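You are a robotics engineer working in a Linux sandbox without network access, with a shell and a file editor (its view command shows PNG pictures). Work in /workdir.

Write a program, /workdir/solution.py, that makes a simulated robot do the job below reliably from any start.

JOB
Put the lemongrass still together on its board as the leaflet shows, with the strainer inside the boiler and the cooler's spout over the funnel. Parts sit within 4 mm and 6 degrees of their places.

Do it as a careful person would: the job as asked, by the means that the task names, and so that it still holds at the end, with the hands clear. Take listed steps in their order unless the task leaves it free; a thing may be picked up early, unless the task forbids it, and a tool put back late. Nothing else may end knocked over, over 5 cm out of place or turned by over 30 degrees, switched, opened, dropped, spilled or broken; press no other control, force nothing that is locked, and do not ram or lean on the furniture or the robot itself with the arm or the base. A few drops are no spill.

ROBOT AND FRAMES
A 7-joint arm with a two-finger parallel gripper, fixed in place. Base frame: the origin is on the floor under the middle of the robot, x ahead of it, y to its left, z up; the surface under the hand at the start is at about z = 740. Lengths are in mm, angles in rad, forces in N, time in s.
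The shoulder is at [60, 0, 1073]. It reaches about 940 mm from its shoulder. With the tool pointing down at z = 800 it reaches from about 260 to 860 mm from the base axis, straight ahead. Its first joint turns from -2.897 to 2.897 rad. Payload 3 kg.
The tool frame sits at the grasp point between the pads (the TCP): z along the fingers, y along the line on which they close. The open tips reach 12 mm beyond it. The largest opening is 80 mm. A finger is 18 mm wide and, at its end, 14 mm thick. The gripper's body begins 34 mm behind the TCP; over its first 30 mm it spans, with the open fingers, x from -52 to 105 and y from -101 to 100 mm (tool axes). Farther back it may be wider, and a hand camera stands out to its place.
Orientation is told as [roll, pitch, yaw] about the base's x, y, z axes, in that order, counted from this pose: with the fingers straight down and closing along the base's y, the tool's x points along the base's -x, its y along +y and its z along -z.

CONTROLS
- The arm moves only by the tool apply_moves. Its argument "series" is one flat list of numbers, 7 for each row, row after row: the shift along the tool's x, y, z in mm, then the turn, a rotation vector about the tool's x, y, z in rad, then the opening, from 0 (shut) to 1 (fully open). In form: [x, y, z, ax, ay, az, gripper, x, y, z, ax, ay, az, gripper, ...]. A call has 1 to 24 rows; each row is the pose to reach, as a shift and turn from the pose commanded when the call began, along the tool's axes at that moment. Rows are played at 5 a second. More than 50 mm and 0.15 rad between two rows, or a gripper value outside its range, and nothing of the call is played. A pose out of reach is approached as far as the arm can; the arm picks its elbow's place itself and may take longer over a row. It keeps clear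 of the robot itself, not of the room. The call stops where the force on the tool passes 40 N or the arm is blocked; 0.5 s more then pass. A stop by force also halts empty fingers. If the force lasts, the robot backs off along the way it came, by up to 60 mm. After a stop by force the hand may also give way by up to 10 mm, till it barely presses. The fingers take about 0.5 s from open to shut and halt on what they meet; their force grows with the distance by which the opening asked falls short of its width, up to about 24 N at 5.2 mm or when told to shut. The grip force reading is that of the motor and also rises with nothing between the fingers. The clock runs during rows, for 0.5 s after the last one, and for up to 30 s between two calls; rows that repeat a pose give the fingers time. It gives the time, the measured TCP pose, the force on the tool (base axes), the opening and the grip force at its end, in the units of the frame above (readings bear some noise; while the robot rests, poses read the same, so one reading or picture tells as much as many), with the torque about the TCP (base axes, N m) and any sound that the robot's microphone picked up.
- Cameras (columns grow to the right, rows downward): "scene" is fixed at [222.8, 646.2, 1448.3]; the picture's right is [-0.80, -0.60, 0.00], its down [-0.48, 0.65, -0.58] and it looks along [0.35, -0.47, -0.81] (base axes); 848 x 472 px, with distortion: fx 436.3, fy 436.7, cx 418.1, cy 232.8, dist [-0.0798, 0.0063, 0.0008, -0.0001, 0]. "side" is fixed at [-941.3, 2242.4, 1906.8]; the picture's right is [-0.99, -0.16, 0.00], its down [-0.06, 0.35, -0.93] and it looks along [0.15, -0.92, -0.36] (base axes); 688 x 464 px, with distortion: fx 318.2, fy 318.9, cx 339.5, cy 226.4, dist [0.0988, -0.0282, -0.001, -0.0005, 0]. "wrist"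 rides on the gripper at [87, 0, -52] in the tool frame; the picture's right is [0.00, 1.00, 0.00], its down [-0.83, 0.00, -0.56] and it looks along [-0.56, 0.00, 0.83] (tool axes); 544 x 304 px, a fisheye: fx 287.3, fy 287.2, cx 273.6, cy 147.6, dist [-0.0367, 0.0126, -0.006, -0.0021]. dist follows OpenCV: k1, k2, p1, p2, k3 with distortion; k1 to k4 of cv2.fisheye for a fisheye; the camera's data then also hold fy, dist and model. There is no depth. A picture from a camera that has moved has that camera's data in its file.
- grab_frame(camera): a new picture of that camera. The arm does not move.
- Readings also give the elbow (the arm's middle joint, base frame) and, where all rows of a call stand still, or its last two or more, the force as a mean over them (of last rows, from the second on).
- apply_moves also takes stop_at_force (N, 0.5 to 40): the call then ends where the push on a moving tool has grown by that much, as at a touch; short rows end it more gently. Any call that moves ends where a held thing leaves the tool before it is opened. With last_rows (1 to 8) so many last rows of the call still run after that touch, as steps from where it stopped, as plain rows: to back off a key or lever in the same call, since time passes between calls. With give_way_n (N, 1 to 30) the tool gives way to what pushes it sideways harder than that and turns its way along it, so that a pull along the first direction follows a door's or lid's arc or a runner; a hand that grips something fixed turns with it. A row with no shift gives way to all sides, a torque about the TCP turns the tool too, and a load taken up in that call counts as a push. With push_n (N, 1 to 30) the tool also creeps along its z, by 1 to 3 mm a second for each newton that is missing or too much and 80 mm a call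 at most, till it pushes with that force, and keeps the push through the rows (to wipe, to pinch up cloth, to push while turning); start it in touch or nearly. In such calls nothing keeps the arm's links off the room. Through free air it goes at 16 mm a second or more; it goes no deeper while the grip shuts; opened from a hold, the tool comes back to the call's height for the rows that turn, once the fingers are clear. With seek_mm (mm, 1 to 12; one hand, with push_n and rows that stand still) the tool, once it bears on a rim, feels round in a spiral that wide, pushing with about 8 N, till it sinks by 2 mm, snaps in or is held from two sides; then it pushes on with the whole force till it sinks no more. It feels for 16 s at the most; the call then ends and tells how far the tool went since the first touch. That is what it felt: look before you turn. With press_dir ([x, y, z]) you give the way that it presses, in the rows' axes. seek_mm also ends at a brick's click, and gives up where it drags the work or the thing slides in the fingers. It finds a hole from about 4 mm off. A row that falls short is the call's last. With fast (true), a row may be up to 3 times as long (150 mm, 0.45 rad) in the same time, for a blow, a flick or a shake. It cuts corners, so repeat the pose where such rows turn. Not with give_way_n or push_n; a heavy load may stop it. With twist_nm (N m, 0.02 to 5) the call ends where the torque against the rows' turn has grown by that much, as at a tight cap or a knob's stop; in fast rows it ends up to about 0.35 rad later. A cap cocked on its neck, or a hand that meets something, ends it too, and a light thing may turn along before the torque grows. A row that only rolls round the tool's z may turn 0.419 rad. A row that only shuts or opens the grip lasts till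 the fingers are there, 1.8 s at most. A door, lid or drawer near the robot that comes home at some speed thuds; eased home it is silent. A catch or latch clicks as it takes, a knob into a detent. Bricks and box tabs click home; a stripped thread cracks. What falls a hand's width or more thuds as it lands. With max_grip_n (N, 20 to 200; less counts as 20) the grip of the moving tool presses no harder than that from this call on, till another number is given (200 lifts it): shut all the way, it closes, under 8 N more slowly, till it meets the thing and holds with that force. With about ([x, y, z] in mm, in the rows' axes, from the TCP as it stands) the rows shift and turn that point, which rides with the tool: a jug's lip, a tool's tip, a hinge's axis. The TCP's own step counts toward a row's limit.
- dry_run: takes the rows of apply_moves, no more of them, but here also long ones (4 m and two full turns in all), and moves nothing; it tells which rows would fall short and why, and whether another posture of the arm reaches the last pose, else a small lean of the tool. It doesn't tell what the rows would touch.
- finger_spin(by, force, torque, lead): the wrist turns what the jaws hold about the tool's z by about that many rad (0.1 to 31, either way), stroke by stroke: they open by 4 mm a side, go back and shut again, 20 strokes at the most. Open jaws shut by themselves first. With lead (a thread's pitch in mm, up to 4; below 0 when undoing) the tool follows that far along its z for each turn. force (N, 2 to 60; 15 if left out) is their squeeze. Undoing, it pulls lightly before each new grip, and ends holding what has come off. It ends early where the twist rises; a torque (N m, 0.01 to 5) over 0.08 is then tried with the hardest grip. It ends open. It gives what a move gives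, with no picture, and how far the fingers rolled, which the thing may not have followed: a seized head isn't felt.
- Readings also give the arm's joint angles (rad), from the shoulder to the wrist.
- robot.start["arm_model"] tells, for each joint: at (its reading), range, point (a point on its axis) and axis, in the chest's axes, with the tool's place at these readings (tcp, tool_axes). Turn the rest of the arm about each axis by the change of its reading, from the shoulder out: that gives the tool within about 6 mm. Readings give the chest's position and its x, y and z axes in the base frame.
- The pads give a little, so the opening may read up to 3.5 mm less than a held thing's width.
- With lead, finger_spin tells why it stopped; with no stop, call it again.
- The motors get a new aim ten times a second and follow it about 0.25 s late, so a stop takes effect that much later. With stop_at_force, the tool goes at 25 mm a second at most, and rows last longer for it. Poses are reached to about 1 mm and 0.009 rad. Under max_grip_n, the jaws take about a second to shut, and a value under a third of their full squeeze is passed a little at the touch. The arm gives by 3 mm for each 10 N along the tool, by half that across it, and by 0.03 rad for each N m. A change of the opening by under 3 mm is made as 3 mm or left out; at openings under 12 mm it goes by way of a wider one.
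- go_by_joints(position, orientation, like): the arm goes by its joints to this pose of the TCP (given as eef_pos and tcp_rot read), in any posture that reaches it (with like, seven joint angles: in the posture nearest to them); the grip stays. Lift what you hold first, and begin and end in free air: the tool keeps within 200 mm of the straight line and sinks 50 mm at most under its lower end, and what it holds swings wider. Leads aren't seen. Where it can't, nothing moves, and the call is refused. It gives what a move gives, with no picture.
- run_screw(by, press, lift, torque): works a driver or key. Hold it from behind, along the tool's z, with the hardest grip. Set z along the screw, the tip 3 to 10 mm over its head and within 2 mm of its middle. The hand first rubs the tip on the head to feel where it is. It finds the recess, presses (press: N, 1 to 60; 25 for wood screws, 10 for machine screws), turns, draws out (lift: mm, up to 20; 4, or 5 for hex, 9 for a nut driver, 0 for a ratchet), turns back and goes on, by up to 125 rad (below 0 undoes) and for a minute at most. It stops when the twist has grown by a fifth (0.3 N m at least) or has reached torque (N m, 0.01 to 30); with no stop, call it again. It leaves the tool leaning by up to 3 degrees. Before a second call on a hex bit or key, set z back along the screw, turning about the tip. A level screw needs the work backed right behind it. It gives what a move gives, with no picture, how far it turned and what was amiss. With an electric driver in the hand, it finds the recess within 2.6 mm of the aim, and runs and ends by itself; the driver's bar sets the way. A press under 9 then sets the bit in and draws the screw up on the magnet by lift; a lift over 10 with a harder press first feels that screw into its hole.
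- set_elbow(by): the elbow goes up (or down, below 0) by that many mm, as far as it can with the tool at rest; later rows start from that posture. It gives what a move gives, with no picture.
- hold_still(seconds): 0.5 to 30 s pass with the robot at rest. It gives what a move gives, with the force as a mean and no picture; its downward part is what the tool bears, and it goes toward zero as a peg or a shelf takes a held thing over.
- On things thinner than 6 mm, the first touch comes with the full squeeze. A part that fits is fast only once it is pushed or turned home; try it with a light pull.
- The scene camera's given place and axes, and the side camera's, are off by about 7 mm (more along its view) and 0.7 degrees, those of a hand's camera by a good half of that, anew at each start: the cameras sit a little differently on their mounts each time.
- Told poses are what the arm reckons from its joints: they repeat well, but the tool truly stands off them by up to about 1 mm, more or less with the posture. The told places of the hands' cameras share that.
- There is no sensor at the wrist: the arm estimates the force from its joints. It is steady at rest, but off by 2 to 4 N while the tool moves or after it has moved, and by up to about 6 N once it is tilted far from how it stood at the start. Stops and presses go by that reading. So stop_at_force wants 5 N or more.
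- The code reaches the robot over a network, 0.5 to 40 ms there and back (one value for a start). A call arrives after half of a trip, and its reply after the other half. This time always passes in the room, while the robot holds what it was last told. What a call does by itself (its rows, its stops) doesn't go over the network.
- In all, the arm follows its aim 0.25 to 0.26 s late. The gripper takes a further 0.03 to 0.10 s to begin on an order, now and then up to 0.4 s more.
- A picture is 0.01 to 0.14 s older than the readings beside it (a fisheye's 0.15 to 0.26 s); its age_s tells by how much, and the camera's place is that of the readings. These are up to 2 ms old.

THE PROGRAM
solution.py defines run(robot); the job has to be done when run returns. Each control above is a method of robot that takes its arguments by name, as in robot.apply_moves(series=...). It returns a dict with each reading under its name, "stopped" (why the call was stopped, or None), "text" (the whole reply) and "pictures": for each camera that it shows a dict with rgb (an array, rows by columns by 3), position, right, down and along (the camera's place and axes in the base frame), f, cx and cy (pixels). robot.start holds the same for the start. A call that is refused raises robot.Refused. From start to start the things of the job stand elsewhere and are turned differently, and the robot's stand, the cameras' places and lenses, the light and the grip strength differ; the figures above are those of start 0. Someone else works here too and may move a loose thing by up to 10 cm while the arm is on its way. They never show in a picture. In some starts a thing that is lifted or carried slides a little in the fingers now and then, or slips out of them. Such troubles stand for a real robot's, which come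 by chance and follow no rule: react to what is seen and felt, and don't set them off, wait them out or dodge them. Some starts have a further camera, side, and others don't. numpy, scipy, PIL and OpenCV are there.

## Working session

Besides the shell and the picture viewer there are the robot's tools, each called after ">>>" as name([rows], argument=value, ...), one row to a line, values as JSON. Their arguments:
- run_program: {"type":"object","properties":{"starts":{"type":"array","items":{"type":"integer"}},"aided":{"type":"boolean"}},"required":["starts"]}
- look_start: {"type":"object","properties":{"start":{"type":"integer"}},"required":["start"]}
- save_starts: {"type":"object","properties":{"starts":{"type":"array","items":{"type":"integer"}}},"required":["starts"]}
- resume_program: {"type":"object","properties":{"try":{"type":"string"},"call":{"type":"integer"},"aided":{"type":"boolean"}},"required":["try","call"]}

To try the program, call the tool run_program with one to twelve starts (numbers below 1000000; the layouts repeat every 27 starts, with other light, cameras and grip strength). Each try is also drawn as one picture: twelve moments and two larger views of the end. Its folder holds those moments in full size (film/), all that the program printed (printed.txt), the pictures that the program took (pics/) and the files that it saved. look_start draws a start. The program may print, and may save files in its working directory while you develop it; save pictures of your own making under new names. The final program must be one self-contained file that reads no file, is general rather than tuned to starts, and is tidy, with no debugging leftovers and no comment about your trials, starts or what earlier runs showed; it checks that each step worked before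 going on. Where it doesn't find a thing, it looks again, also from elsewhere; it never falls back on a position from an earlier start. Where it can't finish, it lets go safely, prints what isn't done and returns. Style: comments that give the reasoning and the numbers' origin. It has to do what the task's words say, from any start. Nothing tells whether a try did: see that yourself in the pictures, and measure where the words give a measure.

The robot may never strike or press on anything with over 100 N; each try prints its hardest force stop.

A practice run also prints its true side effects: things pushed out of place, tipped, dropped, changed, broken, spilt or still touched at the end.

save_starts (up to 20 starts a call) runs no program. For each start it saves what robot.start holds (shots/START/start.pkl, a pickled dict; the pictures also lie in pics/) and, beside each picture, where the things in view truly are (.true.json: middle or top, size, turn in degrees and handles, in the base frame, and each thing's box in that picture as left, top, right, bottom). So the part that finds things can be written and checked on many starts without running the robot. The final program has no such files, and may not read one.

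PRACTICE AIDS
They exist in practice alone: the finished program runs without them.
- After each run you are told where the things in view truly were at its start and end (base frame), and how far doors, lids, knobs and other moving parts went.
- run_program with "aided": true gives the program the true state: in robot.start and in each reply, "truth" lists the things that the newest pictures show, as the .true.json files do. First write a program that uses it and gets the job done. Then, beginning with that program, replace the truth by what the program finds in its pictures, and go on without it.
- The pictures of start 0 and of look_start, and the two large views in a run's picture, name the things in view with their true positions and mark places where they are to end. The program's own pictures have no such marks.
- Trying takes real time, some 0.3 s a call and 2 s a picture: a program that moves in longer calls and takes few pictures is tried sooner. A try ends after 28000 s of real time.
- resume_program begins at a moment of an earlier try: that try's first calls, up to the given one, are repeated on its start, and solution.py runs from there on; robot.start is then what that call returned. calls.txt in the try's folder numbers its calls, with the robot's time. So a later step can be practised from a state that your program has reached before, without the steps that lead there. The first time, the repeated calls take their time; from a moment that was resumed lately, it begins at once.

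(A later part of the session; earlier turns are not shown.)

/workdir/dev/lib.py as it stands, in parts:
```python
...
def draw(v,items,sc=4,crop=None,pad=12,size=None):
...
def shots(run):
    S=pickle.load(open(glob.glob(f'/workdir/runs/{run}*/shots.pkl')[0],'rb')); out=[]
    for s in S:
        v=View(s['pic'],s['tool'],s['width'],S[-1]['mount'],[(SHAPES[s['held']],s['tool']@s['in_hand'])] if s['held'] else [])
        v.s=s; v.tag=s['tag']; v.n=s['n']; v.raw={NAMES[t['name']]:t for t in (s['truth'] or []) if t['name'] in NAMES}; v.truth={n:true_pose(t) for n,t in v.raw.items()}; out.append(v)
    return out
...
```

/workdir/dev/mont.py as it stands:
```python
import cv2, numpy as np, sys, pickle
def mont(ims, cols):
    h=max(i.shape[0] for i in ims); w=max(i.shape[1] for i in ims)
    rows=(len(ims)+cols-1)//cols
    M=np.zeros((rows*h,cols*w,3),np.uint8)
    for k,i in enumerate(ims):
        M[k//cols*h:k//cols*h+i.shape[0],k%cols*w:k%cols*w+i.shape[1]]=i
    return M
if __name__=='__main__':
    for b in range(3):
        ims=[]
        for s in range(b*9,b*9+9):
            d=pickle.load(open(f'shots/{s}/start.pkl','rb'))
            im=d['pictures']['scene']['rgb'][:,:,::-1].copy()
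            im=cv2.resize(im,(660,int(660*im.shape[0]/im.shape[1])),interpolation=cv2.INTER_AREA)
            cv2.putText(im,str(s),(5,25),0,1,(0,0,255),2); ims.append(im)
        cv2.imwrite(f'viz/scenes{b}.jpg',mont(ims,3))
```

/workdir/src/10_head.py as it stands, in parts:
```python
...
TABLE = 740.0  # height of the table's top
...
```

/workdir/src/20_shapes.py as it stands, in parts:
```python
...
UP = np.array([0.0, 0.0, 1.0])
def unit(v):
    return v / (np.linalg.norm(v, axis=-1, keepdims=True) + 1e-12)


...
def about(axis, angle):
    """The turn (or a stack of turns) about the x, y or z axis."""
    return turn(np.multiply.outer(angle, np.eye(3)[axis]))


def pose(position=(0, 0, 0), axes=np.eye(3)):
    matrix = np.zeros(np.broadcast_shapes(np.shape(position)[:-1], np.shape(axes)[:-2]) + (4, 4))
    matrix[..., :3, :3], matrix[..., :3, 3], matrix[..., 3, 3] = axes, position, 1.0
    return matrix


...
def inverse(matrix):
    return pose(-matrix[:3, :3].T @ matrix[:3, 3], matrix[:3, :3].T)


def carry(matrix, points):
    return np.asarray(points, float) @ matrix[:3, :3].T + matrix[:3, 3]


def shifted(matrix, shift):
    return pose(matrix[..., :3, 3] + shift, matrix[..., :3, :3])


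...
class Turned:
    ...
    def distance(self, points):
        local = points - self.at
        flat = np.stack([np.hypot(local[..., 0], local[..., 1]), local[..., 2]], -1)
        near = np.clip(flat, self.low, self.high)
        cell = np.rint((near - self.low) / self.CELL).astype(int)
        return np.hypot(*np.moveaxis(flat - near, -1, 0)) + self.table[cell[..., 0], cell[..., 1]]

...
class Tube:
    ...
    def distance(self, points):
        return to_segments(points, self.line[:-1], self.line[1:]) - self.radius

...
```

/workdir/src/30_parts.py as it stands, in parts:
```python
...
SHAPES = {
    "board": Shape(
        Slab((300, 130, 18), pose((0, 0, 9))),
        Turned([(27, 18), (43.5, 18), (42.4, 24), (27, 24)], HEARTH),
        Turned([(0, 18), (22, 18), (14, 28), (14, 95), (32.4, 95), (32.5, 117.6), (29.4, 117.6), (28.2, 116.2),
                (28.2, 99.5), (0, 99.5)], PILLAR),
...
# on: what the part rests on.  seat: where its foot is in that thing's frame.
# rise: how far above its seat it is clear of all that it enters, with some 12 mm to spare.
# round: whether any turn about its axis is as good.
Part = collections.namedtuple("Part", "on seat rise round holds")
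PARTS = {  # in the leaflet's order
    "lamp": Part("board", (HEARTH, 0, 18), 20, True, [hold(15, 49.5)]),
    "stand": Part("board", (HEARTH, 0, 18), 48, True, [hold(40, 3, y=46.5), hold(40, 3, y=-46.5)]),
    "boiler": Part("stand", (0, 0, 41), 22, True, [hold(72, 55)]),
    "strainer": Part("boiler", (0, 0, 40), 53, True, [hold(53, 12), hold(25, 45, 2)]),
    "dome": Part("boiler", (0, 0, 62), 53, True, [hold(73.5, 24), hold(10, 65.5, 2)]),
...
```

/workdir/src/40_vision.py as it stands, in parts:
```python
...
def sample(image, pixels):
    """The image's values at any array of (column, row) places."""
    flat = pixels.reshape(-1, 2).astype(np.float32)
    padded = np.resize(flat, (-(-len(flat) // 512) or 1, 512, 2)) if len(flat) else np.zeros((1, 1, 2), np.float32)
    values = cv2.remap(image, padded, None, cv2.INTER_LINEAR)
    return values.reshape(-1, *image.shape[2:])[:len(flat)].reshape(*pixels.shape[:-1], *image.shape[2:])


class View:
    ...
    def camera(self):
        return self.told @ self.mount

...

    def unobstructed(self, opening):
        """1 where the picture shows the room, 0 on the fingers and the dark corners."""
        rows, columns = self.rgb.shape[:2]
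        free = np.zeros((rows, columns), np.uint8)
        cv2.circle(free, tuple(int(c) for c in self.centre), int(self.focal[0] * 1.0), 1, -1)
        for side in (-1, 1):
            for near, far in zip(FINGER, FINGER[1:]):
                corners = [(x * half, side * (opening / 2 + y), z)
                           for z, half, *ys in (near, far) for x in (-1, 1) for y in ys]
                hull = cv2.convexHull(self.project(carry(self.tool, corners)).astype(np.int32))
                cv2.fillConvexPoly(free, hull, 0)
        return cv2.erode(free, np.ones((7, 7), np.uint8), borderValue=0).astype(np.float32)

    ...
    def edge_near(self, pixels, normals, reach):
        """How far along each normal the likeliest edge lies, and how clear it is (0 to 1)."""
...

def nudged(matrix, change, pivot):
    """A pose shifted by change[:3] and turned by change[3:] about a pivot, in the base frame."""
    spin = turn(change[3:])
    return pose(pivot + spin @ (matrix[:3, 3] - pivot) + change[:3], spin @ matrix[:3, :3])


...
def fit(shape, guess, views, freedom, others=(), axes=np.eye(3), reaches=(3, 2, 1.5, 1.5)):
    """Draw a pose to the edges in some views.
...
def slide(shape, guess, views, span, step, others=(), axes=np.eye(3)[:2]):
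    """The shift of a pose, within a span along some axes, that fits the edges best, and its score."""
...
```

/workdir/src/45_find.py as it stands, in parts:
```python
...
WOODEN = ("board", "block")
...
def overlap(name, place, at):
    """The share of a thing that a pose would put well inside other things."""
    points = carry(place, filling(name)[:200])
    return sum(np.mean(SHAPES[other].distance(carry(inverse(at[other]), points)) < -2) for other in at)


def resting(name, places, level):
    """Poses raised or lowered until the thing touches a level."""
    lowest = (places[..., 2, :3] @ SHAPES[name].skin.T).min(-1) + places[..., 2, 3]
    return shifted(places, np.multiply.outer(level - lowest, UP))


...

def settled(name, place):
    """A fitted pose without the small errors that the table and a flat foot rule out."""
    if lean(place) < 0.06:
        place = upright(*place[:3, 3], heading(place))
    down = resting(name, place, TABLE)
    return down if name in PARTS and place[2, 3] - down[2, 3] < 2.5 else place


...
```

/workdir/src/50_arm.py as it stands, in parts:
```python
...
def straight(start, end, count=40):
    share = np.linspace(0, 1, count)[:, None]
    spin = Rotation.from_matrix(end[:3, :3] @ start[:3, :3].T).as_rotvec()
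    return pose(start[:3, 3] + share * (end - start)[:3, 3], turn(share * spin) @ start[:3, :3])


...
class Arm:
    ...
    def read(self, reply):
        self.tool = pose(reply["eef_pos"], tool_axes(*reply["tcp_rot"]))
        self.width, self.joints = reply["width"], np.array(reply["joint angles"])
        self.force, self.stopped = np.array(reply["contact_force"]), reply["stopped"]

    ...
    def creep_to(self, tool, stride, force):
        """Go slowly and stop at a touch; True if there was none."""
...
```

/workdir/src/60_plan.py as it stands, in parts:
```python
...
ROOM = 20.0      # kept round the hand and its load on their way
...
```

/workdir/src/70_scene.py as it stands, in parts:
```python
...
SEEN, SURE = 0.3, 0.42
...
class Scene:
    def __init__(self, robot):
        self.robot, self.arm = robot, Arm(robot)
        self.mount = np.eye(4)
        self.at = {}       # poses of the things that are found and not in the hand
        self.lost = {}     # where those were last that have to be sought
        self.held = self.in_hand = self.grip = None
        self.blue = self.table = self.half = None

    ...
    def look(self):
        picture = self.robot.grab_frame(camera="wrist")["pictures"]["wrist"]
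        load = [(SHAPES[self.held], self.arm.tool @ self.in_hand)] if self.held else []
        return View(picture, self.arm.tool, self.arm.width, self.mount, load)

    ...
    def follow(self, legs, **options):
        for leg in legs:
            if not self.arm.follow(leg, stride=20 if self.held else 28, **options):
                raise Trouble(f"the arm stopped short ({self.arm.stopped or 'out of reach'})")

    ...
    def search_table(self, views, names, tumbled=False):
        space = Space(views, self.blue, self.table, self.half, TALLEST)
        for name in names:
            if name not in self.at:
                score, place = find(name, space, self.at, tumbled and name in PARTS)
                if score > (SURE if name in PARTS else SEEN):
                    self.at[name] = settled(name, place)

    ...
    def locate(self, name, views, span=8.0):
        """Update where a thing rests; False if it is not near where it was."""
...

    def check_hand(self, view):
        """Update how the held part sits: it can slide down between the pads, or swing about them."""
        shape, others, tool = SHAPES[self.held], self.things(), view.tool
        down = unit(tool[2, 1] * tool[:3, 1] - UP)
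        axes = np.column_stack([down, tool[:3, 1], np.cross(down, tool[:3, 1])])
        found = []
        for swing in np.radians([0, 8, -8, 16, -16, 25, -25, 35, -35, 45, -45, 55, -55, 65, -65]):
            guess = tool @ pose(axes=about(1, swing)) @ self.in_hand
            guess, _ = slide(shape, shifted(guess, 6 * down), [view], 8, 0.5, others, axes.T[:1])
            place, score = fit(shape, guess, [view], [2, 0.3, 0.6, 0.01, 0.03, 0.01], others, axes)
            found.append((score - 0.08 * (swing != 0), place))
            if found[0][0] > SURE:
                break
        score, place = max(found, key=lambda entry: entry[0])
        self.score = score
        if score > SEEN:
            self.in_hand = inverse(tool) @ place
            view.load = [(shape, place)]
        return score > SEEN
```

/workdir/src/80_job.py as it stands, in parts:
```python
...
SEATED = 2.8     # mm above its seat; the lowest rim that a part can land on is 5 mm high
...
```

```bash
cd /workdir && cat src/80_job.py dev/t_run.py dev/lib.py dev/build.sh
```

```text
# ----------------------------------------------------------------------------
# The job.
# ----------------------------------------------------------------------------

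HARD = 8.0       # a grip that costs more is worth an extra move to avoid
SEATED = 2.8     # mm above its seat; the lowest rim that a part can land on is 5 mm high
# Where to try next when a part lands on a rim: the narrowest clearances are about 1.5 mm a side.
RETRIES = [(0, 0), (0, 0)] + [(r * np.cos(a), r * np.sin(a)) for r in (1.8, 3.5) for a in np.radians([0, 180, 60, 240, 120, 300])]


class Job(Scene):
    def __init__(self, robot):
        super().__init__(robot)
        self.done = set()
        self.moves = collections.Counter()

    def take(self, name, grip):
        arm = self.arm
        self.at[name], arm.opening = grip.place, grip.opening
        self.travel(backed(grip.place @ grip.tool, STANDOFF))
        for back, span in (STANDOFF / 2, 8), (0, 4):
            if not self.locate(name, [self.look()], span):
                self.lose(name)
                raise Trouble(f"the {name} is not where it was")
            arm.slide_to(backed(self.at[name] @ grip.tool, back + STANDOFF / 4))
        tool = self.at[name] @ grip.tool
        if not arm.creep_to(tool, 4, 10) and apart(arm.tool, tool)[0] > 2.5:
            self.lose(name)
            raise Trouble(f"the fingers met something at the {name}")
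        arm.set_fingers(0)
        if not grip.width - 5 < arm.width < grip.width + 2:
            self.lose(name)
            raise Trouble(f"the fingers missed the {name}")
        self.locate(name, [self.look()], 2)
        self.held, self.grip, self.in_hand = name, grip, inverse(arm.tool) @ self.at.pop(name)
        self.done.discard(name)
        self.moves[name] += 1
        self.follow([straight(arm.tool, shifted(arm.tool, UP * ROOM))])
        self.check_hand(self.look())

    def bring(self, goals, rise):
        """Carry the held part to above the goal that suits its grip best; returns that goal and a picture."""
        for _ in range(3):
            grip = inverse(self.in_hand)
            cost = strain(goals, grip, self.grip.opening, rise, self.obstacles())
            if not np.isfinite(cost.min()):
                raise Trouble(f"the {self.held} cannot be put down as it is held")
            goal = goals[np.argmin(cost + 0.4 * apart(goals @ grip, self.arm.tool)[1])]
            # An empty board may have been pushed aside meanwhile, so the first part goes ready for a touch.
            self.follow(self.way_to(shifted(goal, UP * rise) @ grip), **({} if self.done else {"stop_at_force": 12}))
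            view = self.look()
            self.check_hand(view)
            if misfit(self.held, self.arm.tool @ self.in_hand, goal)[1] < 0.08:
                return goal, view
        raise Trouble(f"the {self.held} keeps swinging in the fingers")

    def lower(self, goal):
        """Lower the held part towards a goal until it bears; returns how far above the goal that was."""
        arm, tool = self.arm, goal @ inverse(self.in_hand)
        self.follow([straight(arm.tool, shifted(tool, UP * max(arm.tool[2, 3] - tool[2, 3], 6)))])
        if arm.creep_to(shifted(tool, UP * 5), 2.5, 6):
            arm.creep_to(shifted(tool, -UP * 5), 1, 6)
        if arm.width < 1:
            raise Trouble(f"the {self.held} left the fingers")
        if arm.tool[2, 3] - tool[2, 3] > SEATED:  # it may only have slid in the fingers
            self.check_hand(self.look())
        return (arm.tool @ self.in_hand)[2, 3] - goal[2, 3]

    def release(self, place):
        name, self.held = self.held, None
        self.at[name] = place
        self.arm.set_fingers(self.grip.opening)
        self.follow([straight(self.arm.tool, backed(self.arm.tool, STANDOFF / 4))])
        self.follow([straight(self.arm.tool, backed(self.arm.tool, STANDOFF * 3 / 4))])
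        if not self.locate(name, [self.look()], 4) or apart(self.at[name], place)[0] > 3:
            self.lose(name)
            raise Trouble(f"the {name} did not stay where it was put")

    def put_in(self):
        name, rise = self.held, PARTS[self.held].rise
        goal, view = self.bring(spun(name, seat_of(name, self.at)), rise)
        for count, offset in enumerate(RETRIES):
            if count < 2:
                if count:
                    view = self.look()
                for support in supports(name):
                    if not self.locate(support, [view], 5) and support == "board" and not self.done:
                        raise Trouble("the board is not where it was")
            seat = seat_of(name, self.at)
            goal = pose(seat[:3, 3] + (*offset, 0), (goal if is_round(name) else seat)[:3, :3])
            self.short = self.lower(goal)
            if self.short < SEATED:
                self.release(goal)
                return self.done.add(name)
            self.follow([straight(self.arm.tool, shifted(self.arm.tool, UP * 8))])
        raise Trouble(f"the {name} does not go in")

    def put_down(self, goals):
        goal, _ = self.bring(goals, ROOM)
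        if self.lower(goal) > 2 * SEATED:
            raise Trouble(f"something is in the way under the {self.held}")
        self.release(goal)

    def finished_still(self):
        at = dict(self.at)
        for name in PARTS:
            at[name] = at[name] if name in self.done else seat_of(name, at)
        return at

    def spare_places(self, name, near, tilt=0.0):
        """Poses for a part on free spots of the table that are in easy reach, also once the still stands."""
        lines = [np.arange(-h, h, 25) for h in self.half]
        spots = carry(self.table, np.stack(np.meshgrid(*lines, [0]), -1).reshape(-1, 3))
        taken = [(other, place) for at in (self.at, self.finished_still()) for other, place in at.items()
                 if other != name]
        skins = np.vstack([carry(place, SHAPES[other].skin[::6])[:, :2] for other, place in taken])
        free = np.array([np.linalg.norm(skins - spot[:2], axis=1).min() for spot in spots]) - SHAPES[name].radius
        cost = (abs(np.linalg.norm(spots[:, :2], axis=1) - 560) / 100 + np.linalg.norm(spots - near, axis=1) / 300
                + 8 * np.exp(-free / 50) + 8 * np.exp(-self.inland(spots) / 50))
        chosen = []
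        for spot in spots[np.argsort(cost)]:
            if len(chosen) < 3 and all(np.linalg.norm(spot - other) > 90 for other in chosen):
                chosen.append(spot)
        places = pose(np.array(chosen))[:, None] @ SPINS
        tilts = pose(axes=about(1, np.array([tilt, -tilt] if tilt else [0.0])))
        return resting(name, (places[:, :, None] @ tilts @ pose(-SHAPES[name].middle)).reshape(-1, 4, 4), TABLE)

    def plan_aside(self, name, tilt=0.0, spare=9.0):
        goals = self.spare_places(name, self.at[name][:3, 3], tilt)
        return best_grip(name, self.at[name], goals, self.obstacles(name), spare), goals

    def set_aside(self, name, grip, goals):
        self.take(name, grip)
        self.put_down(goals)

    def cost_in_turn(self, name):
        """What a part will cost once those before it are in the still."""
        still, order = self.finished_still(), list(PARTS)
        at = {**self.at, **{other: still[other] for other in order[:order.index(name)]}}
        things = [(SHAPES[other], at[other]) for other in at if other != name] + self.bounds()
        return best_grip(name, at[name], spun(name, still[name]), things).cost

    def fetch_early(self, todo):
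        """Bring forward a part that the growing still would put out of reach; True if one was moved."""
        for name in todo[1:]:
            if self.moves[name] or lean(self.at[name]) > 0.1:
                continue
            later = self.cost_in_turn(name)
            if later > HARD:
                grip, goals = self.plan_aside(name)
                if grip.cost < later - 2:
                    self.set_aside(name, grip, goals)
                    return True
        return False

    def install(self, name):
        """Put a part in, or take a step towards that: stand it up, or clear the way to it."""
        if not is_round(name) or lean(self.at[name]) > 0.01:
            self.study(name)
        goals, tilt = spun(name, seat_of(name, self.at)), lean(self.at[name])
        for spare in (9.0, 4.0):
            grip = best_grip(name, self.at[name], goals, self.obstacles(name), spare)
            if grip.cost > HARD and (self.moves[name] < 2 or tilt > 0.1 or grip is NO_GRIP):
                for less in [0.0] + [angle for angle in np.radians([60, 90]) if angle < tilt - 0.4]:
                    aside, places = self.plan_aside(name, less, spare)
                    if aside.cost < grip.cost - 3:
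                        return self.set_aside(name, aside, places)
            if grip is not NO_GRIP:
                self.take(name, grip)
                return self.put_in()
        loose = [other for other in PARTS if other not in self.done and other != name]
        for other in sorted(loose, key=lambda other: apart(self.at[other], self.at[name])[0])[:3]:
            grip, places = self.plan_aside(other)
            if grip is not NO_GRIP and apart(self.at[other], self.at[name])[0] < 220:
                return self.set_aside(other, grip, places)
        raise Trouble(f"the {name} cannot be reached")

    def recover(self):
        """After trouble: free the hand, and find what has gone."""
        arm = self.arm
        if self.held and arm.width < 1:
            self.lost[self.held], self.held = arm.tool @ self.in_hand, None
            arm.slide_to(shifted(arm.tool, UP * 40), stride=10)
        elif self.held:
            self.put_down(self.spare_places(self.held, arm.tool[:3, 3]))
            self.locate("board", self.look_around(carry(self.at["board"], (0, 0, 40)), 290, 2, ["board"])) or self.lose("board")
        elif self.lost:
            arm.set_fingers(max(arm.opening, arm.width + 12))
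            arm.slide_to(backed(arm.tool, 40), stride=10)
        while self.lost:
            name = min(self.lost, key=SEARCH_ORDER.index)
            self.seek(name, [self.lost[name]])

    def build(self):
        troubled = False
        for _ in range(40):
            try:
                if troubled:
                    self.recover()
                todo, troubled = [name for name in PARTS if name not in self.done], False
                if not todo:
                    return
                if not self.fetch_early(todo):
                    self.install(todo[0])
            except Trouble as trouble:
                self.note(trouble)
                troubled = True

import pickle, time, traceback
NAMES={'still board':'board','spirit lamp':'lamp','black pot stand':'stand','copper boiler':'boiler','lemongrass strainer':'strainer','copper dome':'dome','amber bottle':'bottle','small funnel':'funnel','copper cooler':'cooler','copper pipe':'pipe','thermometer':'thermometer','drilled block':'block','leaflet':'leaflet'}
def true_pose(t):
    n=NAMES[t['name']]; y=np.radians(t['yaw']); P=upright(*t['centre'][:2],t['foot_top_z'][0],y)
    if n=='cooler': P=P@pose((-24,0,0))
    return P
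F=open('log.txt','w')
def log(*a): print(*a,file=F,flush=True)
def f1(v): return '('+' '.join('%.1f'%x for x in v)+')'
class Spy:
    """Passes calls on; keeps the truth for the log only."""
    def __init__(s,r): s.r=r; s.start=r.start; s.Refused=r.Refused; s.T={}; s.raw={}; s.note(r.start); s.shots=[]; s.n=0; s.last=r.start; s.tag=''; s.hook=None
    def note(s,rep):
        for t in rep.get('truth') or []:
            if t['name'] in NAMES: s.T[NAMES[t['name']]]=true_pose(t); s.raw[NAMES[t['name']]]=t
    def grab_frame(s,**k):
        rep=s.r.grab_frame(**k); s.n+=1; s.note(rep); j=s.job
        s.shots.append(dict(pic=rep['pictures']['wrist'],truth=rep.get('truth'),tool=j.arm.tool,width=j.arm.width,held=j.held,in_hand=j.in_hand,at=dict(j.at),lost=dict(j.lost),done=set(j.done),blue=j.blue,table=j.table,half=j.half,mount=j.mount.copy(),n=s.n,tag=s.tag)); return rep
    def go_by_joints(s,**k):
        q=s.last['joint angles']; rep=s.r.go_by_joints(**k); s.n+=1; s.last=rep; log('      unwind',s.n,f1(q),f1(rep['joint angles']),rep['stopped']); return rep
    def apply_moves(s,**k):
        if s.hook: s.hook(s,k)
        rep=s.r.apply_moves(**k); s.n+=1; s.last=rep
        extra=[l for l in rep['text'].split('\n') if not l.startswith(('t:','eef_pos','tcp_rot','contact_force','moment','width','grasp_force','joint','elbow','chest','mean'))]
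        if rep['stopped'] or any(extra): log('      call',s.n,'t',rep['t'],'|'.join(extra).replace('the force on the tool changed by as much as was asked; the commanded pose now lies on the row\'s line, as far along as the tool got','force')[:130],'F',rep['contact_force'],'w',rep['width'])
        return rep
class Dev(Job):
    troubles=0
    def err(s,name,place):
        T=s.robot.T.get(name)
        if T is None: return 'tilt %.0f'%np.degrees(lean(place))
        t=s.robot.raw[name]
        if t['tilt']>4: return 'mid %s true %s tilt %.0f/%d'%(f1(carry(place,SHAPES[name].middle)),f1(t['centre']),np.degrees(lean(place)),t['tilt'])
        return 'err '+f1((place-T)[:3,3])+('' if is_round(name) else ' yaw %.1f'%np.degrees(wrap(heading(place)-heading(T))))+' tilt %.0f/%d'%(np.degrees(lean(place)),t['tilt'])
    def note(s,t):
        log('TROUBLE',s.robot.n,t,f1(s.arm.tool[:3,3])); s.troubles+=1
        if s.troubles>7: raise RuntimeError('too many')
    def locate(s,name,views,span=8.0):
        was=s.at[name]; ok=super().locate(name,views,span)
        log('   locate',s.robot.n,name,ok,'%.2f'%s.score,'moved',f1((s.at[name]-was)[:3,3]),s.err(name,s.at[name])); return ok
    def check_hand(s,view):
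        was=s.in_hand; ok=super().check_hand(view)
        log('   hand',s.robot.n,ok,'%.2f'%s.score,'slid',f1((s.in_hand-was)[:3,3]),f1(np.degrees(Rotation.from_matrix(s.in_hand[:3,:3]@was[:3,:3].T).as_rotvec())),s.err(s.held,view.tool@s.in_hand),'w',s.arm.width); return ok
    def study(s,name):
        s.robot.tag='study '+name; r=super().study(name); log('   study',s.robot.n,name,'%.2f'%s.score,s.err(name,s.at[name])); return r
    def seek(s,name,guesses=()):
        s.robot.tag='seek '+name; r=super().seek(name,guesses); log('   seek',s.robot.n,name,'%.2f'%s.score,s.err(name,s.at[name])); return r
    def take(s,name,grip):
        s.robot.tag=name; log(name,'call',s.robot.n,'t',s.robot.last['t'],'cost %.1f lean %.0f pitch %.0f width %.0f'%(grip.cost,np.degrees(np.pi-lean(grip.place@grip.tool)),np.degrees(np.pi-lean(grip.tool)),grip.width)); return super().take(name,grip)
    def lower(s,goal):
        r=super().lower(goal); log('   lower %.1f'%r); return r
    def put_down(s,goals):
        log('   aside'); return super().put_down(goals)
    def release(s,place):
        n=s.held; super().release(place); T=s.robot.T
        if n in T and 'board' in T: log('   rel',f1(carry(inverse(T['board']),T[n][:3,3])),'yaw %.0f'%np.degrees(wrap(heading(T[n])-heading(T['board']))))
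def run(robot):
    spy=Spy(robot); job=spy.job=Dev(spy); spy.tag='survey'; t0=time.process_time()
    if 'HOOK' in globals(): spy.hook=HOOK
    try:
        job.survey()
        log('survey',spy.n,'cpu %.0f'%(time.process_time()-t0),'mount',f1(job.mount[:3,3]),f1(np.degrees(Rotation.from_matrix(job.mount[:3,:3]).as_rotvec())),' '.join(n[:4]+' '+job.err(n,job.at[n]) for n in job.at if n in spy.T and (apart(job.at[n],spy.T[n])[0]>2.5 or n in('cooler','pipe'))))
        job.build(); job.stand_back()
    except Exception: log(traceback.format_exc()); print('crash')
    print(len(job.done),job.troubles); log('end',len(job.done),'t',spy.last['t'],'cpu %.0f'%(time.process_time()-t0))
    pickle.dump(spy.shots,open('shots.pkl','wb'))
import glob, pickle, sys, os
for f in sorted(glob.glob('/workdir/src/*.py')):
    exec(compile(open(f).read(),f,'exec'))
sys.path.insert(0,'/workdir/dev')
from mont import mont
from base import rpy2R
NAMES={'still board':'board','spirit lamp':'lamp','black pot stand':'stand','copper boiler':'boiler','lemongrass strainer':'strainer','copper dome':'dome','amber bottle':'bottle','small funnel':'funnel','copper cooler':'cooler','copper pipe':'pipe','thermometer':'thermometer','drilled block':'block','leaflet':'leaflet'}
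def true_pose(t):
    n=NAMES[t['name']]; y=np.radians(t['yaw']); P=upright(*t['centre'][:2],t['foot_top_z'][0],y)
    if n=='cooler': P=P@pose((-24,0,0))
    return P
def load(run):
    S=pickle.load(open(f'/workdir/runs/{run}/shots.pkl','rb')); mount=np.eye(4); out=[]
    for tag,r in S:
        if 'arm' not in r: continue
        v=View(r['pictures']['wrist'],pose(r['arm']['eef_pos'],rpy2R(r['arm']['tcp_rot'])),r['arm'].get('width',80),mount)
        v.tag=NAMES.get(tag,tag); v.truth={NAMES[t['name']]:true_pose(t) for t in r['truth'] if t['name'] in NAMES}; out.append(v)
    return out,mount
def draw(v,items,sc=4,crop=None,pad=12,size=None):
    px=[v.outline(s,p,o,2.5)[1:] for s,p,o in items]
    allp=np.vstack([p for p,n in px]+[np.zeros((0,2))])
    H,W=v.rgb.shape[:2]
    if crop is None and len(allp): crop=[max(0,int(allp[:,0].min()-pad)),max(0,int(allp[:,1].min()-pad)),min(W,int(allp[:,0].max()+pad)),min(H,int(allp[:,1].max()+pad))]
    if crop is None: crop=[0,0,W,H]
    if size: sc=size/max(crop[2]-crop[0],crop[3]-crop[1])
    im=(v.rgb*(0.6+0.4*v.free[...,None]))[crop[1]:crop[3],crop[0]:crop[2],::-1].astype(np.uint8)
    im=cv2.resize(im,None,fx=sc,fy=sc,interpolation=cv2.INTER_CUBIC)
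    for p,n in px:
        if not len(p): continue
        gap,cl=v.edge_near(p,n,1.5)
        for q,g,c in zip(p,gap,cl):
            cv2.circle(im,tuple(np.rint(((q-crop[:2]+0.5)*sc-0.5)*8).astype(int)),8,(0,255,0) if c>0.3 and abs(g)<0.6 else (255,0,255),-1,cv2.LINE_AA,3)
    return np.ascontiguousarray(im[::-1,::-1])
def shots(run):
    S=pickle.load(open(glob.glob(f'/workdir/runs/{run}*/shots.pkl')[0],'rb')); out=[]
    for s in S:
        v=View(s['pic'],s['tool'],s['width'],S[-1]['mount'],[(SHAPES[s['held']],s['tool']@s['in_hand'])] if s['held'] else [])
        v.s=s; v.tag=s['tag']; v.n=s['n']; v.raw={NAMES[t['name']]:t for t in (s['truth'] or []) if t['name'] in NAMES}; v.truth={n:true_pose(t) for n,t in v.raw.items()}; out.append(v)
    return out
def show(V,cols=4,w=480,fn='a',overlay=False):
    ims=[]
    for v in V:
        if overlay:
            at=dict(v.s['at']); th=[(SHAPES[n],p) for n,p in at.items()]
            im=draw(v,[(s,p,th) for s,p in th+v.load],sc=w/544,crop=[0,0,544,304])
        else: im=np.ascontiguousarray(cv2.resize(v.rgb[::-1,::-1,::-1].astype(np.uint8),(w,int(w*304/544)),interpolation=cv2.INTER_AREA if w<544 else cv2.INTER_CUBIC))
        cv2.putText(im,f'{v.n} {v.tag}',(4,16),0,0.55,(0,0,255),2); ims.append(im)
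    cv2.imwrite(f'/workdir/viz/{fn}.jpg',mont(ims,cols))
def surveys(fn='/workdir/dev/surveys.pkl'):
    for name,pics,T in pickle.load(open(fn,'rb')):
        m=np.eye(4); yield name,[View(p,p['tool'],80,m) for p in pics],T,m
#!/bin/bash
# usage: build.sh [extra dev files]  -> solution.py
cd /workdir; cat src/*.py "$@" > solution.py; python3 -c "import ast;ast.parse(open('solution.py').read())" && wc -l solution.py
```

```bash
cd /workdir && ls runs | tr '\n' ' '; cat dev/slides.py; grep -n "hand\|lower" runs/013_start0/log.txt | cut -c1-130 | head -40
```

```text
002_start1 004_start26 005_start20 006_start22 007_start20 008_start15 009_start27 009_start28 009_start29 009_start30 009_start31 009_start32 009_start33 009_start34 009_start35 009_start36 009_start37 009_start38 010_start0 011_start3 012_start11 012_start13 012_start14 012_start16 012_start17 012_start18 012_start7 012_start9 013_start0 013_start21 from lib import *
for run in sorted(glob.glob(f'/workdir/runs/{sys.argv[1]}_*/shots.pkl')):
    S=pickle.load(open(run,'rb')); out=[]; ref=None
    for s in S:
        T={NAMES.get(t['name']):t for t in s['truth']}
        n=s['held'] or s['tag']
        if n not in T: continue
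        c=carry(inverse(s['tool']),T[n]['centre'])
        if not s['held']: ref=c; continue
        if np.linalg.norm(c-ref)>1.9 or T[n]['tilt']>1: out.append(f"{n[:4]}@{s['n']} {np.round(c-ref,1)} t{T[n]['tilt']}")
    print(run.split('/')[3],'; '.join(out))
8:   hand 50 True 0.75 slid (-0.3 0.3 -0.2) (-0.2 -0.6 -0.0) err (1.6 1.1 0.5) tilt 1/0 w 48.6
9:   hand 53 True 0.78 slid (-0.0 0.2 -0.3) (0.1 0.0 0.0) err (0.6 0.6 0.8) tilt 1/1 w 48.6
12:   lower 0.7
19:   hand 70 True 0.68 slid (0.2 0.1 -0.7) (0.0 -0.3 -0.0) err (-0.6 2.2 0.5) tilt 0/0 w 4.2
20:   hand 72 True 0.65 slid (0.1 0.3 0.6) (0.0 -0.0 0.0) err (-0.7 2.0 0.9) tilt 0/1 w 4.2
23:   lower 0.1
30:   hand 90 True 0.71 slid (0.9 -0.0 0.2) (0.1 0.4 -0.0) err (-0.6 0.5 0.4) tilt 0/0 w 55.4
31:   hand 93 True 0.68 slid (0.1 -0.2 -0.3) (0.1 0.2 -0.0) err (-0.7 0.1 0.5) tilt 0/1 w 55.4
34:   lower 0.3
42:   hand 113 True 0.51 slid (-0.4 -0.6 -0.1) (0.5 -0.4 0.0) err (1.0 0.3 0.8) tilt 1/1 w 11.5
43:   hand 116 True 0.66 slid (0.4 -0.0 -0.2) (0.2 0.2 0.0) err (1.0 0.9 0.2) tilt 0/0 w 11.5
46:   lower 0.4
53:   hand 134 True 0.70 slid (0.1 -0.1 0.4) (0.0 -0.2 0.0) err (-0.5 0.5 -0.4) tilt 0/0 w 24.2
54:   hand 138 True 0.69 slid (0.2 -0.0 -0.2) (-0.0 -0.1 0.0) err (-0.5 0.7 -0.0) tilt 0/0 w 24.2
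57:   lower -0.0
65:   hand 159 True 0.81 slid (-0.4 0.2 0.4) (0.0 -0.4 -0.0) err (-2.6 1.0 0.7) tilt 0/1 w 18.6
66:   hand 164 True 0.70 slid (-0.3 0.4 -0.3) (0.2 -0.0 -0.1) err (-1.0 2.2 0.1) tilt 0/0 w 18.6
69:   lower 0.2
76:   hand 182 True 0.68 slid (0.3 -0.3 0.5) (0.8 -0.1 0.0) err (0.1 0.5 0.5) tilt 1/1 w 39.8
77:   hand 187 True 0.81 slid (-0.3 0.3 -0.3) (0.3 0.0 0.0) err (0.8 1.6 -0.3) tilt 0/0 w 39.8
80:   lower 0.0
89:   hand 218 True 0.78 slid (1.0 -0.0 -0.4) (0.2 -0.0 -0.1) err (-0.1 1.1 0.3) yaw 0.2 tilt 0/0 w 54.1
90:   hand 222 False 0.28 slid (0.0 0.0 0.0) (0.0 0.0 0.0) err (-0.1 -1.1 0.6) yaw 0.4 tilt 0/0 w 54.1
93:   hand 225 True 0.36 slid (0.2 -0.2 9.8) (-0.1 0.1 0.3) err (-0.5 -1.0 -8.4) yaw 0.0 tilt 0/0 w 54.1
94:   lower 5.6
96:   lower -5.0
104:   hand 256 False 0.21 slid (0.0 0.0 0.0) (0.0 0.0 0.0) err (-2.1 0.6 0.1) yaw 0.3 tilt 0/0 w 11.2
105:   hand 259 True 0.45 slid (-0.8 -0.0 4.8) (0.1 0.4 0.3) err (-1.4 0.5 -4.6) yaw -0.1 tilt 0/0 w 11.2
108:   lower -4.1
115:   hand 276 True 0.58 slid (-0.9 0.1 1.0) (0.1 -0.2 0.0) err (0.3 0.3 1.8) tilt 0/0 w 34.7
116:   hand 281 True 0.79 slid (-1.4 0.1 0.1) (-0.2 -0.4 -0.1) err (-1.3 0.9 0.3) tilt 0/1 w 34.7
119:   lower 0.2
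```

```bash
cd /workdir/dev && cat > t_hand.py <<'E'
from lib import *
class R: start=None
for run in sys.argv[1:]:
    V=shots(run); first={}
    for v in V:
        n=v.s['held']
        if not n: continue
        first.setdefault(n,v.s['in_hand'])
        sc=Scene.__new__(Scene); sc.at=v.s['at']; sc.held=n; sc.in_hand=first[n]
        v.load=[(SHAPES[n],v.tool@first[n])]
        ok=sc.check_hand(v)
        e=(v.tool@sc.in_hand-v.truth[n])[:3,3] if n in v.truth else np.nan
        if n in('cooler','pipe','thermometer') or sc.score<0.55: print(v.n,n,'%.2f'%sc.score,np.round((sc.in_hand-first[n])[:3,3],1),np.round(e,1))
E
python3 t_hand.py 013_start0 013_start21
```

```text
113 strainer 0.51 [-0.4 -0.6 -0.1] [1.  0.3 0.7]
218 cooler 0.78 [ 1.  -0.  -0.4] [-0.1  1.1  0.3]
222 cooler 0.28 [0. 0. 0.] [-1.  -0.5  0.2]
225 cooler 0.35 [ 0.8 -0.1 10.8] [-0.9 -0.9 -9.8]
227 cooler 0.30 [-0.3 -0.4 13.4] [ -1.8  -0.3 -12.8]
256 pipe 0.21 [0. 0. 0.] [-2.1  0.6  0.1]
259 pipe 0.45 [-0.8 -0.   4.8] [-1.4  0.5 -4.6]
276 thermometer 0.58 [-0.9  0.1  1. ] [0.3 0.3 1.8]
281 thermometer 0.77 [-2.1  0.2  1.1] [-1.1  0.9  0.5]
187 bottle 0.52 [ 0.5 -0.1  0.2] [ 1.3  1.7 -0.3]
244 cooler 0.77 [ 0.4  0.2 -0.6] [-0.4  0.3  1. ]
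248 cooler 0.69 [ 0.3  0.2 -0. ] [0.3 0.7 0. ]
277 pipe 0.89 [ 1.   0.3 -1. ] [ 0.8 -1.1  1.6]
280 pipe 0.70 [ 1.5  0.3 -2.9] [ 0.2 -0.4  6.2]
283 pipe 0.36 [1.4 0.2 4.1] [ 1.  -0.2 -2.3]
285 pipe 0.61 [ 1.6  0.1 -2.5] [ 0.9 -0.8  4.4]
305 thermometer 0.27 [0. 0. 0.] [1.7 0.3 0.2]
308 thermometer 0.75 [-0.3  0.3 -0.1] [ 1.8 -0.5 -0.2]
```

```bash
cd /workdir && python3 - <<'E'
import re
p='src/40_vision.py'; s=open(p).read()
s=s.replace('''    def unobstructed(self, opening):''','''    def rays(self, pixels):
        """Directions in the base frame in which some pixels look."""
        flat = (pixels - self.centre) / self.focal
        angle = reach = np.linalg.norm(flat, axis=1, keepdims=True) + 1e-9
        for _ in range(5):
            angle = reach / np.polyval(self.bend, angle ** 2)
        return np.hstack([flat / reach * np.sin(angle), np.cos(angle)]) @ self.camera[:3, :3].T

    def unobstructed(self, opening):''')
s=s.replace('''def nudged(matrix, change, pivot):''','''class Portrait:
    """All the edges that one picture shows on a thing, to be fitted like a shape from about the same place.

    A held part is so near the camera that its drawn outline, which is a little off, would mislead.
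    """

    def __init__(self, view, shape, place):
        self.middle = shape.middle
        lines = cv2.Canny(cv2.GaussianBlur(view.rgb, (0, 0), 0.8).astype(np.uint8), 25, 50, L2gradient=True)
        pixels = np.argwhere(lines * view.free > 0)[::2, ::-1].astype(float)
        angle = np.arctan2(*sample(view.grain, pixels).T[::-1]) / 2
        normals = np.column_stack([np.cos(angle), np.sin(angle)])
        pixels += view.edge_near(pixels, normals, 1.0)[0][:, None] * normals
        rays, beside = (view.rays(pixels + k * normals[:, ::-1] * [1, -1]) @ place[:3, :3] for k in (0, 1))
        along = carry(inverse(place), view.camera[:3, 3]) + np.arange(20, 220)[:, None] * rays[:, None]
        room = shape.distance(along).clip(0)
        on = room.min(1) < 1
        self.points, self.directions = along[on, room[on].argmin(1)], unit(beside - rays)[on]

    def edges(self, eye, spacing):
        return self.points, self.directions


def nudged(matrix, change, pivot):''')
open(p,'w').write(s)
p='src/70_scene.py'; s=open(p).read()
i=s.index('    def check_hand')
s=s[:i]+'''    def check_hand(self, view):
        """Update how the held part sits: it can slide down between the pads, or swing about them."""
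        tool, view.load = view.tool, []
        down = unit(tool[2, 1] * tool[:3, 1] - UP)
        axes = np.column_stack([down, tool[:3, 1], np.cross(down, tool[:3, 1])])
        found = []
        for swing in np.radians(sorted(range(-66, 67, 3), key=abs)):
            guess = shifted(tool @ pose(axes=about(1, swing)) @ self.in_hand, 6 * down)
            guess, _ = slide(self.portrait, guess, [view], 8, 0.25, axes=axes.T[:1])
            place, score = fit(self.portrait, guess, [view], [1, 0.3, 0.5, 0.01, 0.02, 0.01], axes=axes, reaches=(2, 1.5))
            found.append((score - 0.05 * (swing != 0), place))
            if found[0][0] > SURE:
                break
        score, place = max(found, key=lambda entry: entry[0])
        self.score = score
        if score > SEEN:
            self.in_hand = inverse(tool) @ place
        view.load = [(SHAPES[self.held], tool @ self.in_hand)]
        return score > SEEN
'''
open(p,'w').write(s)
E
cd dev; cat > t_hand.py <<'E'
from lib import *
import time
for run in sys.argv[1:]:
    V=shots(run); first={}; ims=[]
    for k,v in enumerate(V):
        n=v.s['held']
        if not n: continue
        if not V[k-1].s['held']:
            first[n]=v.s['in_hand']; r=V[k-1]; t0=time.time(); P=Portrait(r,SHAPES[n],r.tool@first[n]); print('\n',n,len(P.points),end=': ')
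            c0=carry(inverse(r.tool),r.raw[n]['centre']) if n in r.raw else np.nan
        sc=Scene.__new__(Scene); sc.at=v.s['at']; sc.held=n; sc.in_hand=first[n]; sc.portrait=P
        ok=sc.check_hand(v)
        e=carry(inverse(v.tool),v.raw[n]['centre'])-c0 if n in v.raw else np.nan
        print('%.2f'%sc.score,np.round((sc.in_hand-first[n])[:3,3],1),'%.1f'%np.linalg.norm(e),end=' | ')
        if n in('cooler','pipe','thermometer','strainer') and V[k-1].s['held'] and not V[k-2].s['held']: v.load=[]; ims.append(draw(v,[(P,v.tool@sc.in_hand,[])],sc=1,crop=[0,0,544,304]))
    cv2.imwrite('/workdir/viz/a.jpg',mont(ims,2))
E
python3 t_hand.py 013_start21 013_start0
```

```text
 lamp 687: 0.61 [-0.2 -0.   0.1] 0.4 | 0.52 [0.1 0.1 0.3] 1.1 | 
 stand 914: 0.90 [ 0.3 -0.2  0.1] 0.6 | 0.85 [ 0.3 -0.   0.2] 1.1 | 
 boiler 1893: 0.59 [ 0.1 -0.  -0.2] 0.4 | 0.52 [-0.   0.1 -0. ] 0.5 | 
 strainer 632: 0.77 [-0.1  0.1  0. ] 0.5 | 0.70 [ 0.1  0.  -0.2] 0.9 | 
 dome 939: 0.53 [ 0.3 -0.1 -0.4] 0.5 | 0.48 [ 0.1 -0.  -0.4] 0.5 | 
 bottle 449: 0.69 [0.2 0.2 0. ] 1.0 | 0.41 [0.3 0.  0.3] 1.2 | 
 funnel 518: 0.67 [-0.1  0.  -0.6] 1.1 | 0.49 [ 0.  -0.  -0.3] 0.3 | 
 cooler 891: 0.77 [0.2 0.1 0.1] 0.7 | 0.58 [-0.3  0.   0.2] 1.0 | 
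 pipe 578: 0.37 [-0.1 -0.1  1.6] 0.2 | 0.26 [0. 0. 0.] 0.7 | 0.26 [0. 0. 0.] 0.4 | 0.28 [0. 0. 0.] 0.7 | 
 thermometer 339: 0.73 [-0.1  0.1  0.4] 0.1 | 0.69 [-0.   0.3  0.4] 1.2 | 
 lamp 726: 0.56 [-0.2  0.1  0.1] 0.5 | 0.51 [-0.2  0.2 -0.3] 0.6 | 
 stand 1128: 0.85 [ 0.2 -0.1  0.1] 0.6 | 0.81 [0.3 0.2 0.6] 0.2 | 
 boiler 2272: 0.53 [0.4 0.  0. ] 0.7 | 0.53 [ 0.3 -0.1 -0.2] 0.5 | 
 strainer 656: 0.73 [-0.2 -0.3 -0.1] 0.4 | 0.71 [ 0.1 -0.1 -0.2] 0.8 | 
 dome 1375: 0.52 [ 0.2 -0.   0.4] 0.1 | 0.38 [0.3 0.  0.4] 0.2 | 
 bottle 478: 0.76 [-0.2  0.2  0.1] 1.1 | 0.36 [-0.5  0.2 -0.2] 1.0 | 
 funnel 549: 0.62 [0.  0.  0.7] 1.0 | 0.49 [-0.1  0.3  0.3] 1.2 | 
 cooler 1042: 0.70 [0.3 0.3 0.4] 1.0 | 0.32 [-0.1 -0.1 -0.1] 1.6 | 0.34 [-0.1 -0.1 -0.3] 1.3 | 0.31 [ 0.  -0.1 -0.2] 1.0 | 
 pipe 808: 0.36 [-0.6 -0.1  4.6] 0.3 | 0.29 [0. 0. 0.] 0.6 | 
 thermometer 508: 0.86 [ 0.1  0.1 -0.1] 0.6 | 0.90 [-0.1  0.1 -0.3] 1.4 | 
```

View /workdir/viz/a.jpg

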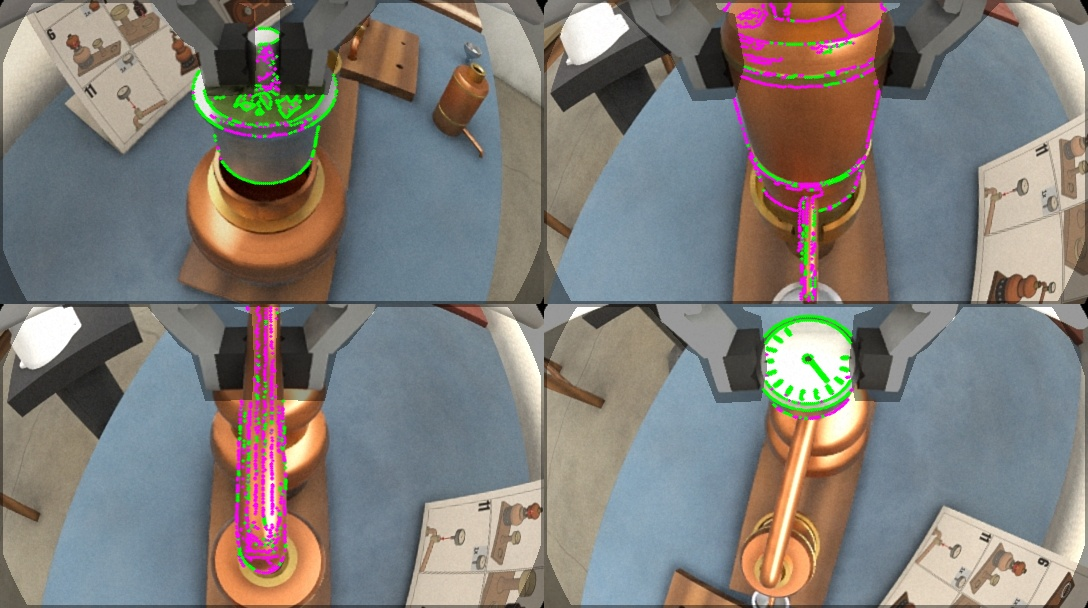

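```bash
cd /workdir && python3 - <<'E'
def sub(p,a,b):
    s=open(p).read(); assert s.count(a)==1,(p,a,s.count(a)); open(p,'w').write(s.replace(a,b))
p='src/70_scene.py'; s=open(p).read()
i=s.index('    def check_hand')
s=s[:i]+'''    def check_hand(self, view):
        """Update how the held part sits: it can slide down between the pads, or swing about them."""
        tool, view.load = view.tool, []
        down = unit(tool[2, 1] * tool[:3, 1] - UP)
        axes = np.column_stack([down, tool[:3, 1], np.cross(down, tool[:3, 1])])

        def fitted(guess):
            return fit(self.portrait, guess, [view], [1, 0.3, 0.5, 0.01, 0.02, 0.01], axes=axes, reaches=(2, 1.5))

        place, score = fitted(tool @ self.in_hand)
        best = max(score + 0.1, SEEN)  # highlights wander, so a change has to fit clearly better than none
        for swing in np.radians(sorted(range(-66, 67, 3), key=abs)):
            guess = shifted(tool @ pose(axes=about(1, swing)) @ self.in_hand, 6 * down)
            moved, score = fitted(slide(self.portrait, guess, [view], 8, 0.25, axes=axes.T[:1])[0])
            if score > best:
                place, best = moved, score
            if best > SURE:
                break
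        self.score = best
        if best > SURE:
            self.in_hand = inverse(tool) @ place
        view.load = [(SHAPES[self.held], tool @ self.in_hand)]
'''
open(p,'w').write(s)
sub(p,'self.held = self.in_hand = self.grip = None','self.held = self.in_hand = self.grip = self.portrait = None')
s=open(p).read().replace('settled(name, place)','settled(name, place, self.at)'); open(p,'w').write(s)
p='src/45_find.py'
sub(p,'''def settled(name, place):''','''def settled(name, place, at):''')
sub(p,'''    down = resting(name, place, TABLE)
    return down if name in PARTS and place[2, 3] - down[2, 3] < 2.5 else place''','''    down = resting(name, place, TABLE)
    on_table = place[2, 3] - down[2, 3] < 6 and not overlap(name, down, {wood: at[wood] for wood in WOODEN if wood in at})
    return down if name in PARTS and on_table else place''')
p='src/30_parts.py'
sub(p,'''# rise: how far above its seat it is clear of all that it enters, with some 12 mm to spare.
''','''# rim: how far above its seat it stands if it lands on the seat's edge.
# rise: how far above its seat it is clear of all that it enters, with some 12 mm to spare.
''')
sub(p,'"on seat rise round holds"','"on seat rim rise round holds"')
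s=open(p).read()
import re
for n,r in dict(lamp=6,stand=6,boiler=7,strainer=18,dome=18,bottle=5,funnel=15,cooler=18,pipe=14,thermometer=12).items():
    s,k=re.subn(r'("%s": Part\("\w+", \([^)]*\)), '%n,r'\1, %d, '%(40 if n=='strainer' else r),s); assert k==1
open(p,'w').write(s)
p='src/80_job.py'
sub(p,'''        self.locate(name, [self.look()], 2)
        self.held, self.grip, self.in_hand = name, grip, inverse(arm.tool) @ self.at.pop(name)
''','''        view = self.look()
        self.locate(name, [view], 2)
        self.portrait = Portrait(view, SHAPES[name], self.at[name])
        self.held, self.grip, self.in_hand = name, grip, inverse(arm.tool) @ self.at.pop(name)
''')
sub(p,'''        self.follow([straight(arm.tool, shifted(arm.tool, UP * ROOM))])
        self.check_hand(self.look())
''','''        self.follow([straight(arm.tool, shifted(arm.tool, UP * ROOM))])
        self.check_hand(self.look())
''')
sub(p,"arm.creep_to(shifted(tool, -UP * 5), 1, 6)","arm.creep_to(shifted(tool, -UP * 12), 1, 6)")
sub(p,"if self.short < SEATED:","if self.short < min(PARTS[name].rim / 2, 10):  # a deep seat leaves room for a slide that was not seen")
sub(p,"SEATED = 2.8     # mm above its seat; the lowest rim that a part can land on is 5 mm high","SEATED = 2.5     # mm; the height at which a part bears is known to about 1 mm")
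E
sed -i 's/was=s.in_hand; ok=super().check_hand(view)/was=s.in_hand; ok=super().check_hand(view) or ""/' dev/t_run.py
cd dev; python3 t_hand.py 013_start21 013_start0 | grep "pipe\|cool\|bott"; cd ..; dev/build.sh dev/t_run.py
```

```text
 bottle 449: 0.79 [0.2 0.2 0. ] 1.0 | 0.51 [ 0.3 -0.   0.3] 1.2 | 
 cooler 891: 0.86 [0.2 0.1 0.1] 0.7 | 0.68 [-0.3  0.   0.2] 1.0 | 
 pipe 578: 0.37 [0. 0. 0.] 0.2 | 0.37 [0. 0. 0.] 0.7 | 0.35 [0. 0. 0.] 0.4 | 0.37 [0. 0. 0.] 0.7 | 
 bottle 478: 0.86 [-0.2  0.2  0.1] 1.1 | 0.38 [0. 0. 0.] 1.0 | 
 cooler 1042: 0.75 [0.3 0.3 0.2] 1.0 | 0.42 [0. 0. 0.] 1.6 | 0.43 [-0.1 -0.1 -0.2] 1.3 | 0.43 [ 0.  -0.1 -0.1] 1.0 | 
 pipe 808: 0.46 [ 0.2 -0.1  0. ] 0.3 | 0.42 [0. 0. 0.] 0.6 | 
1544 solution.py
```

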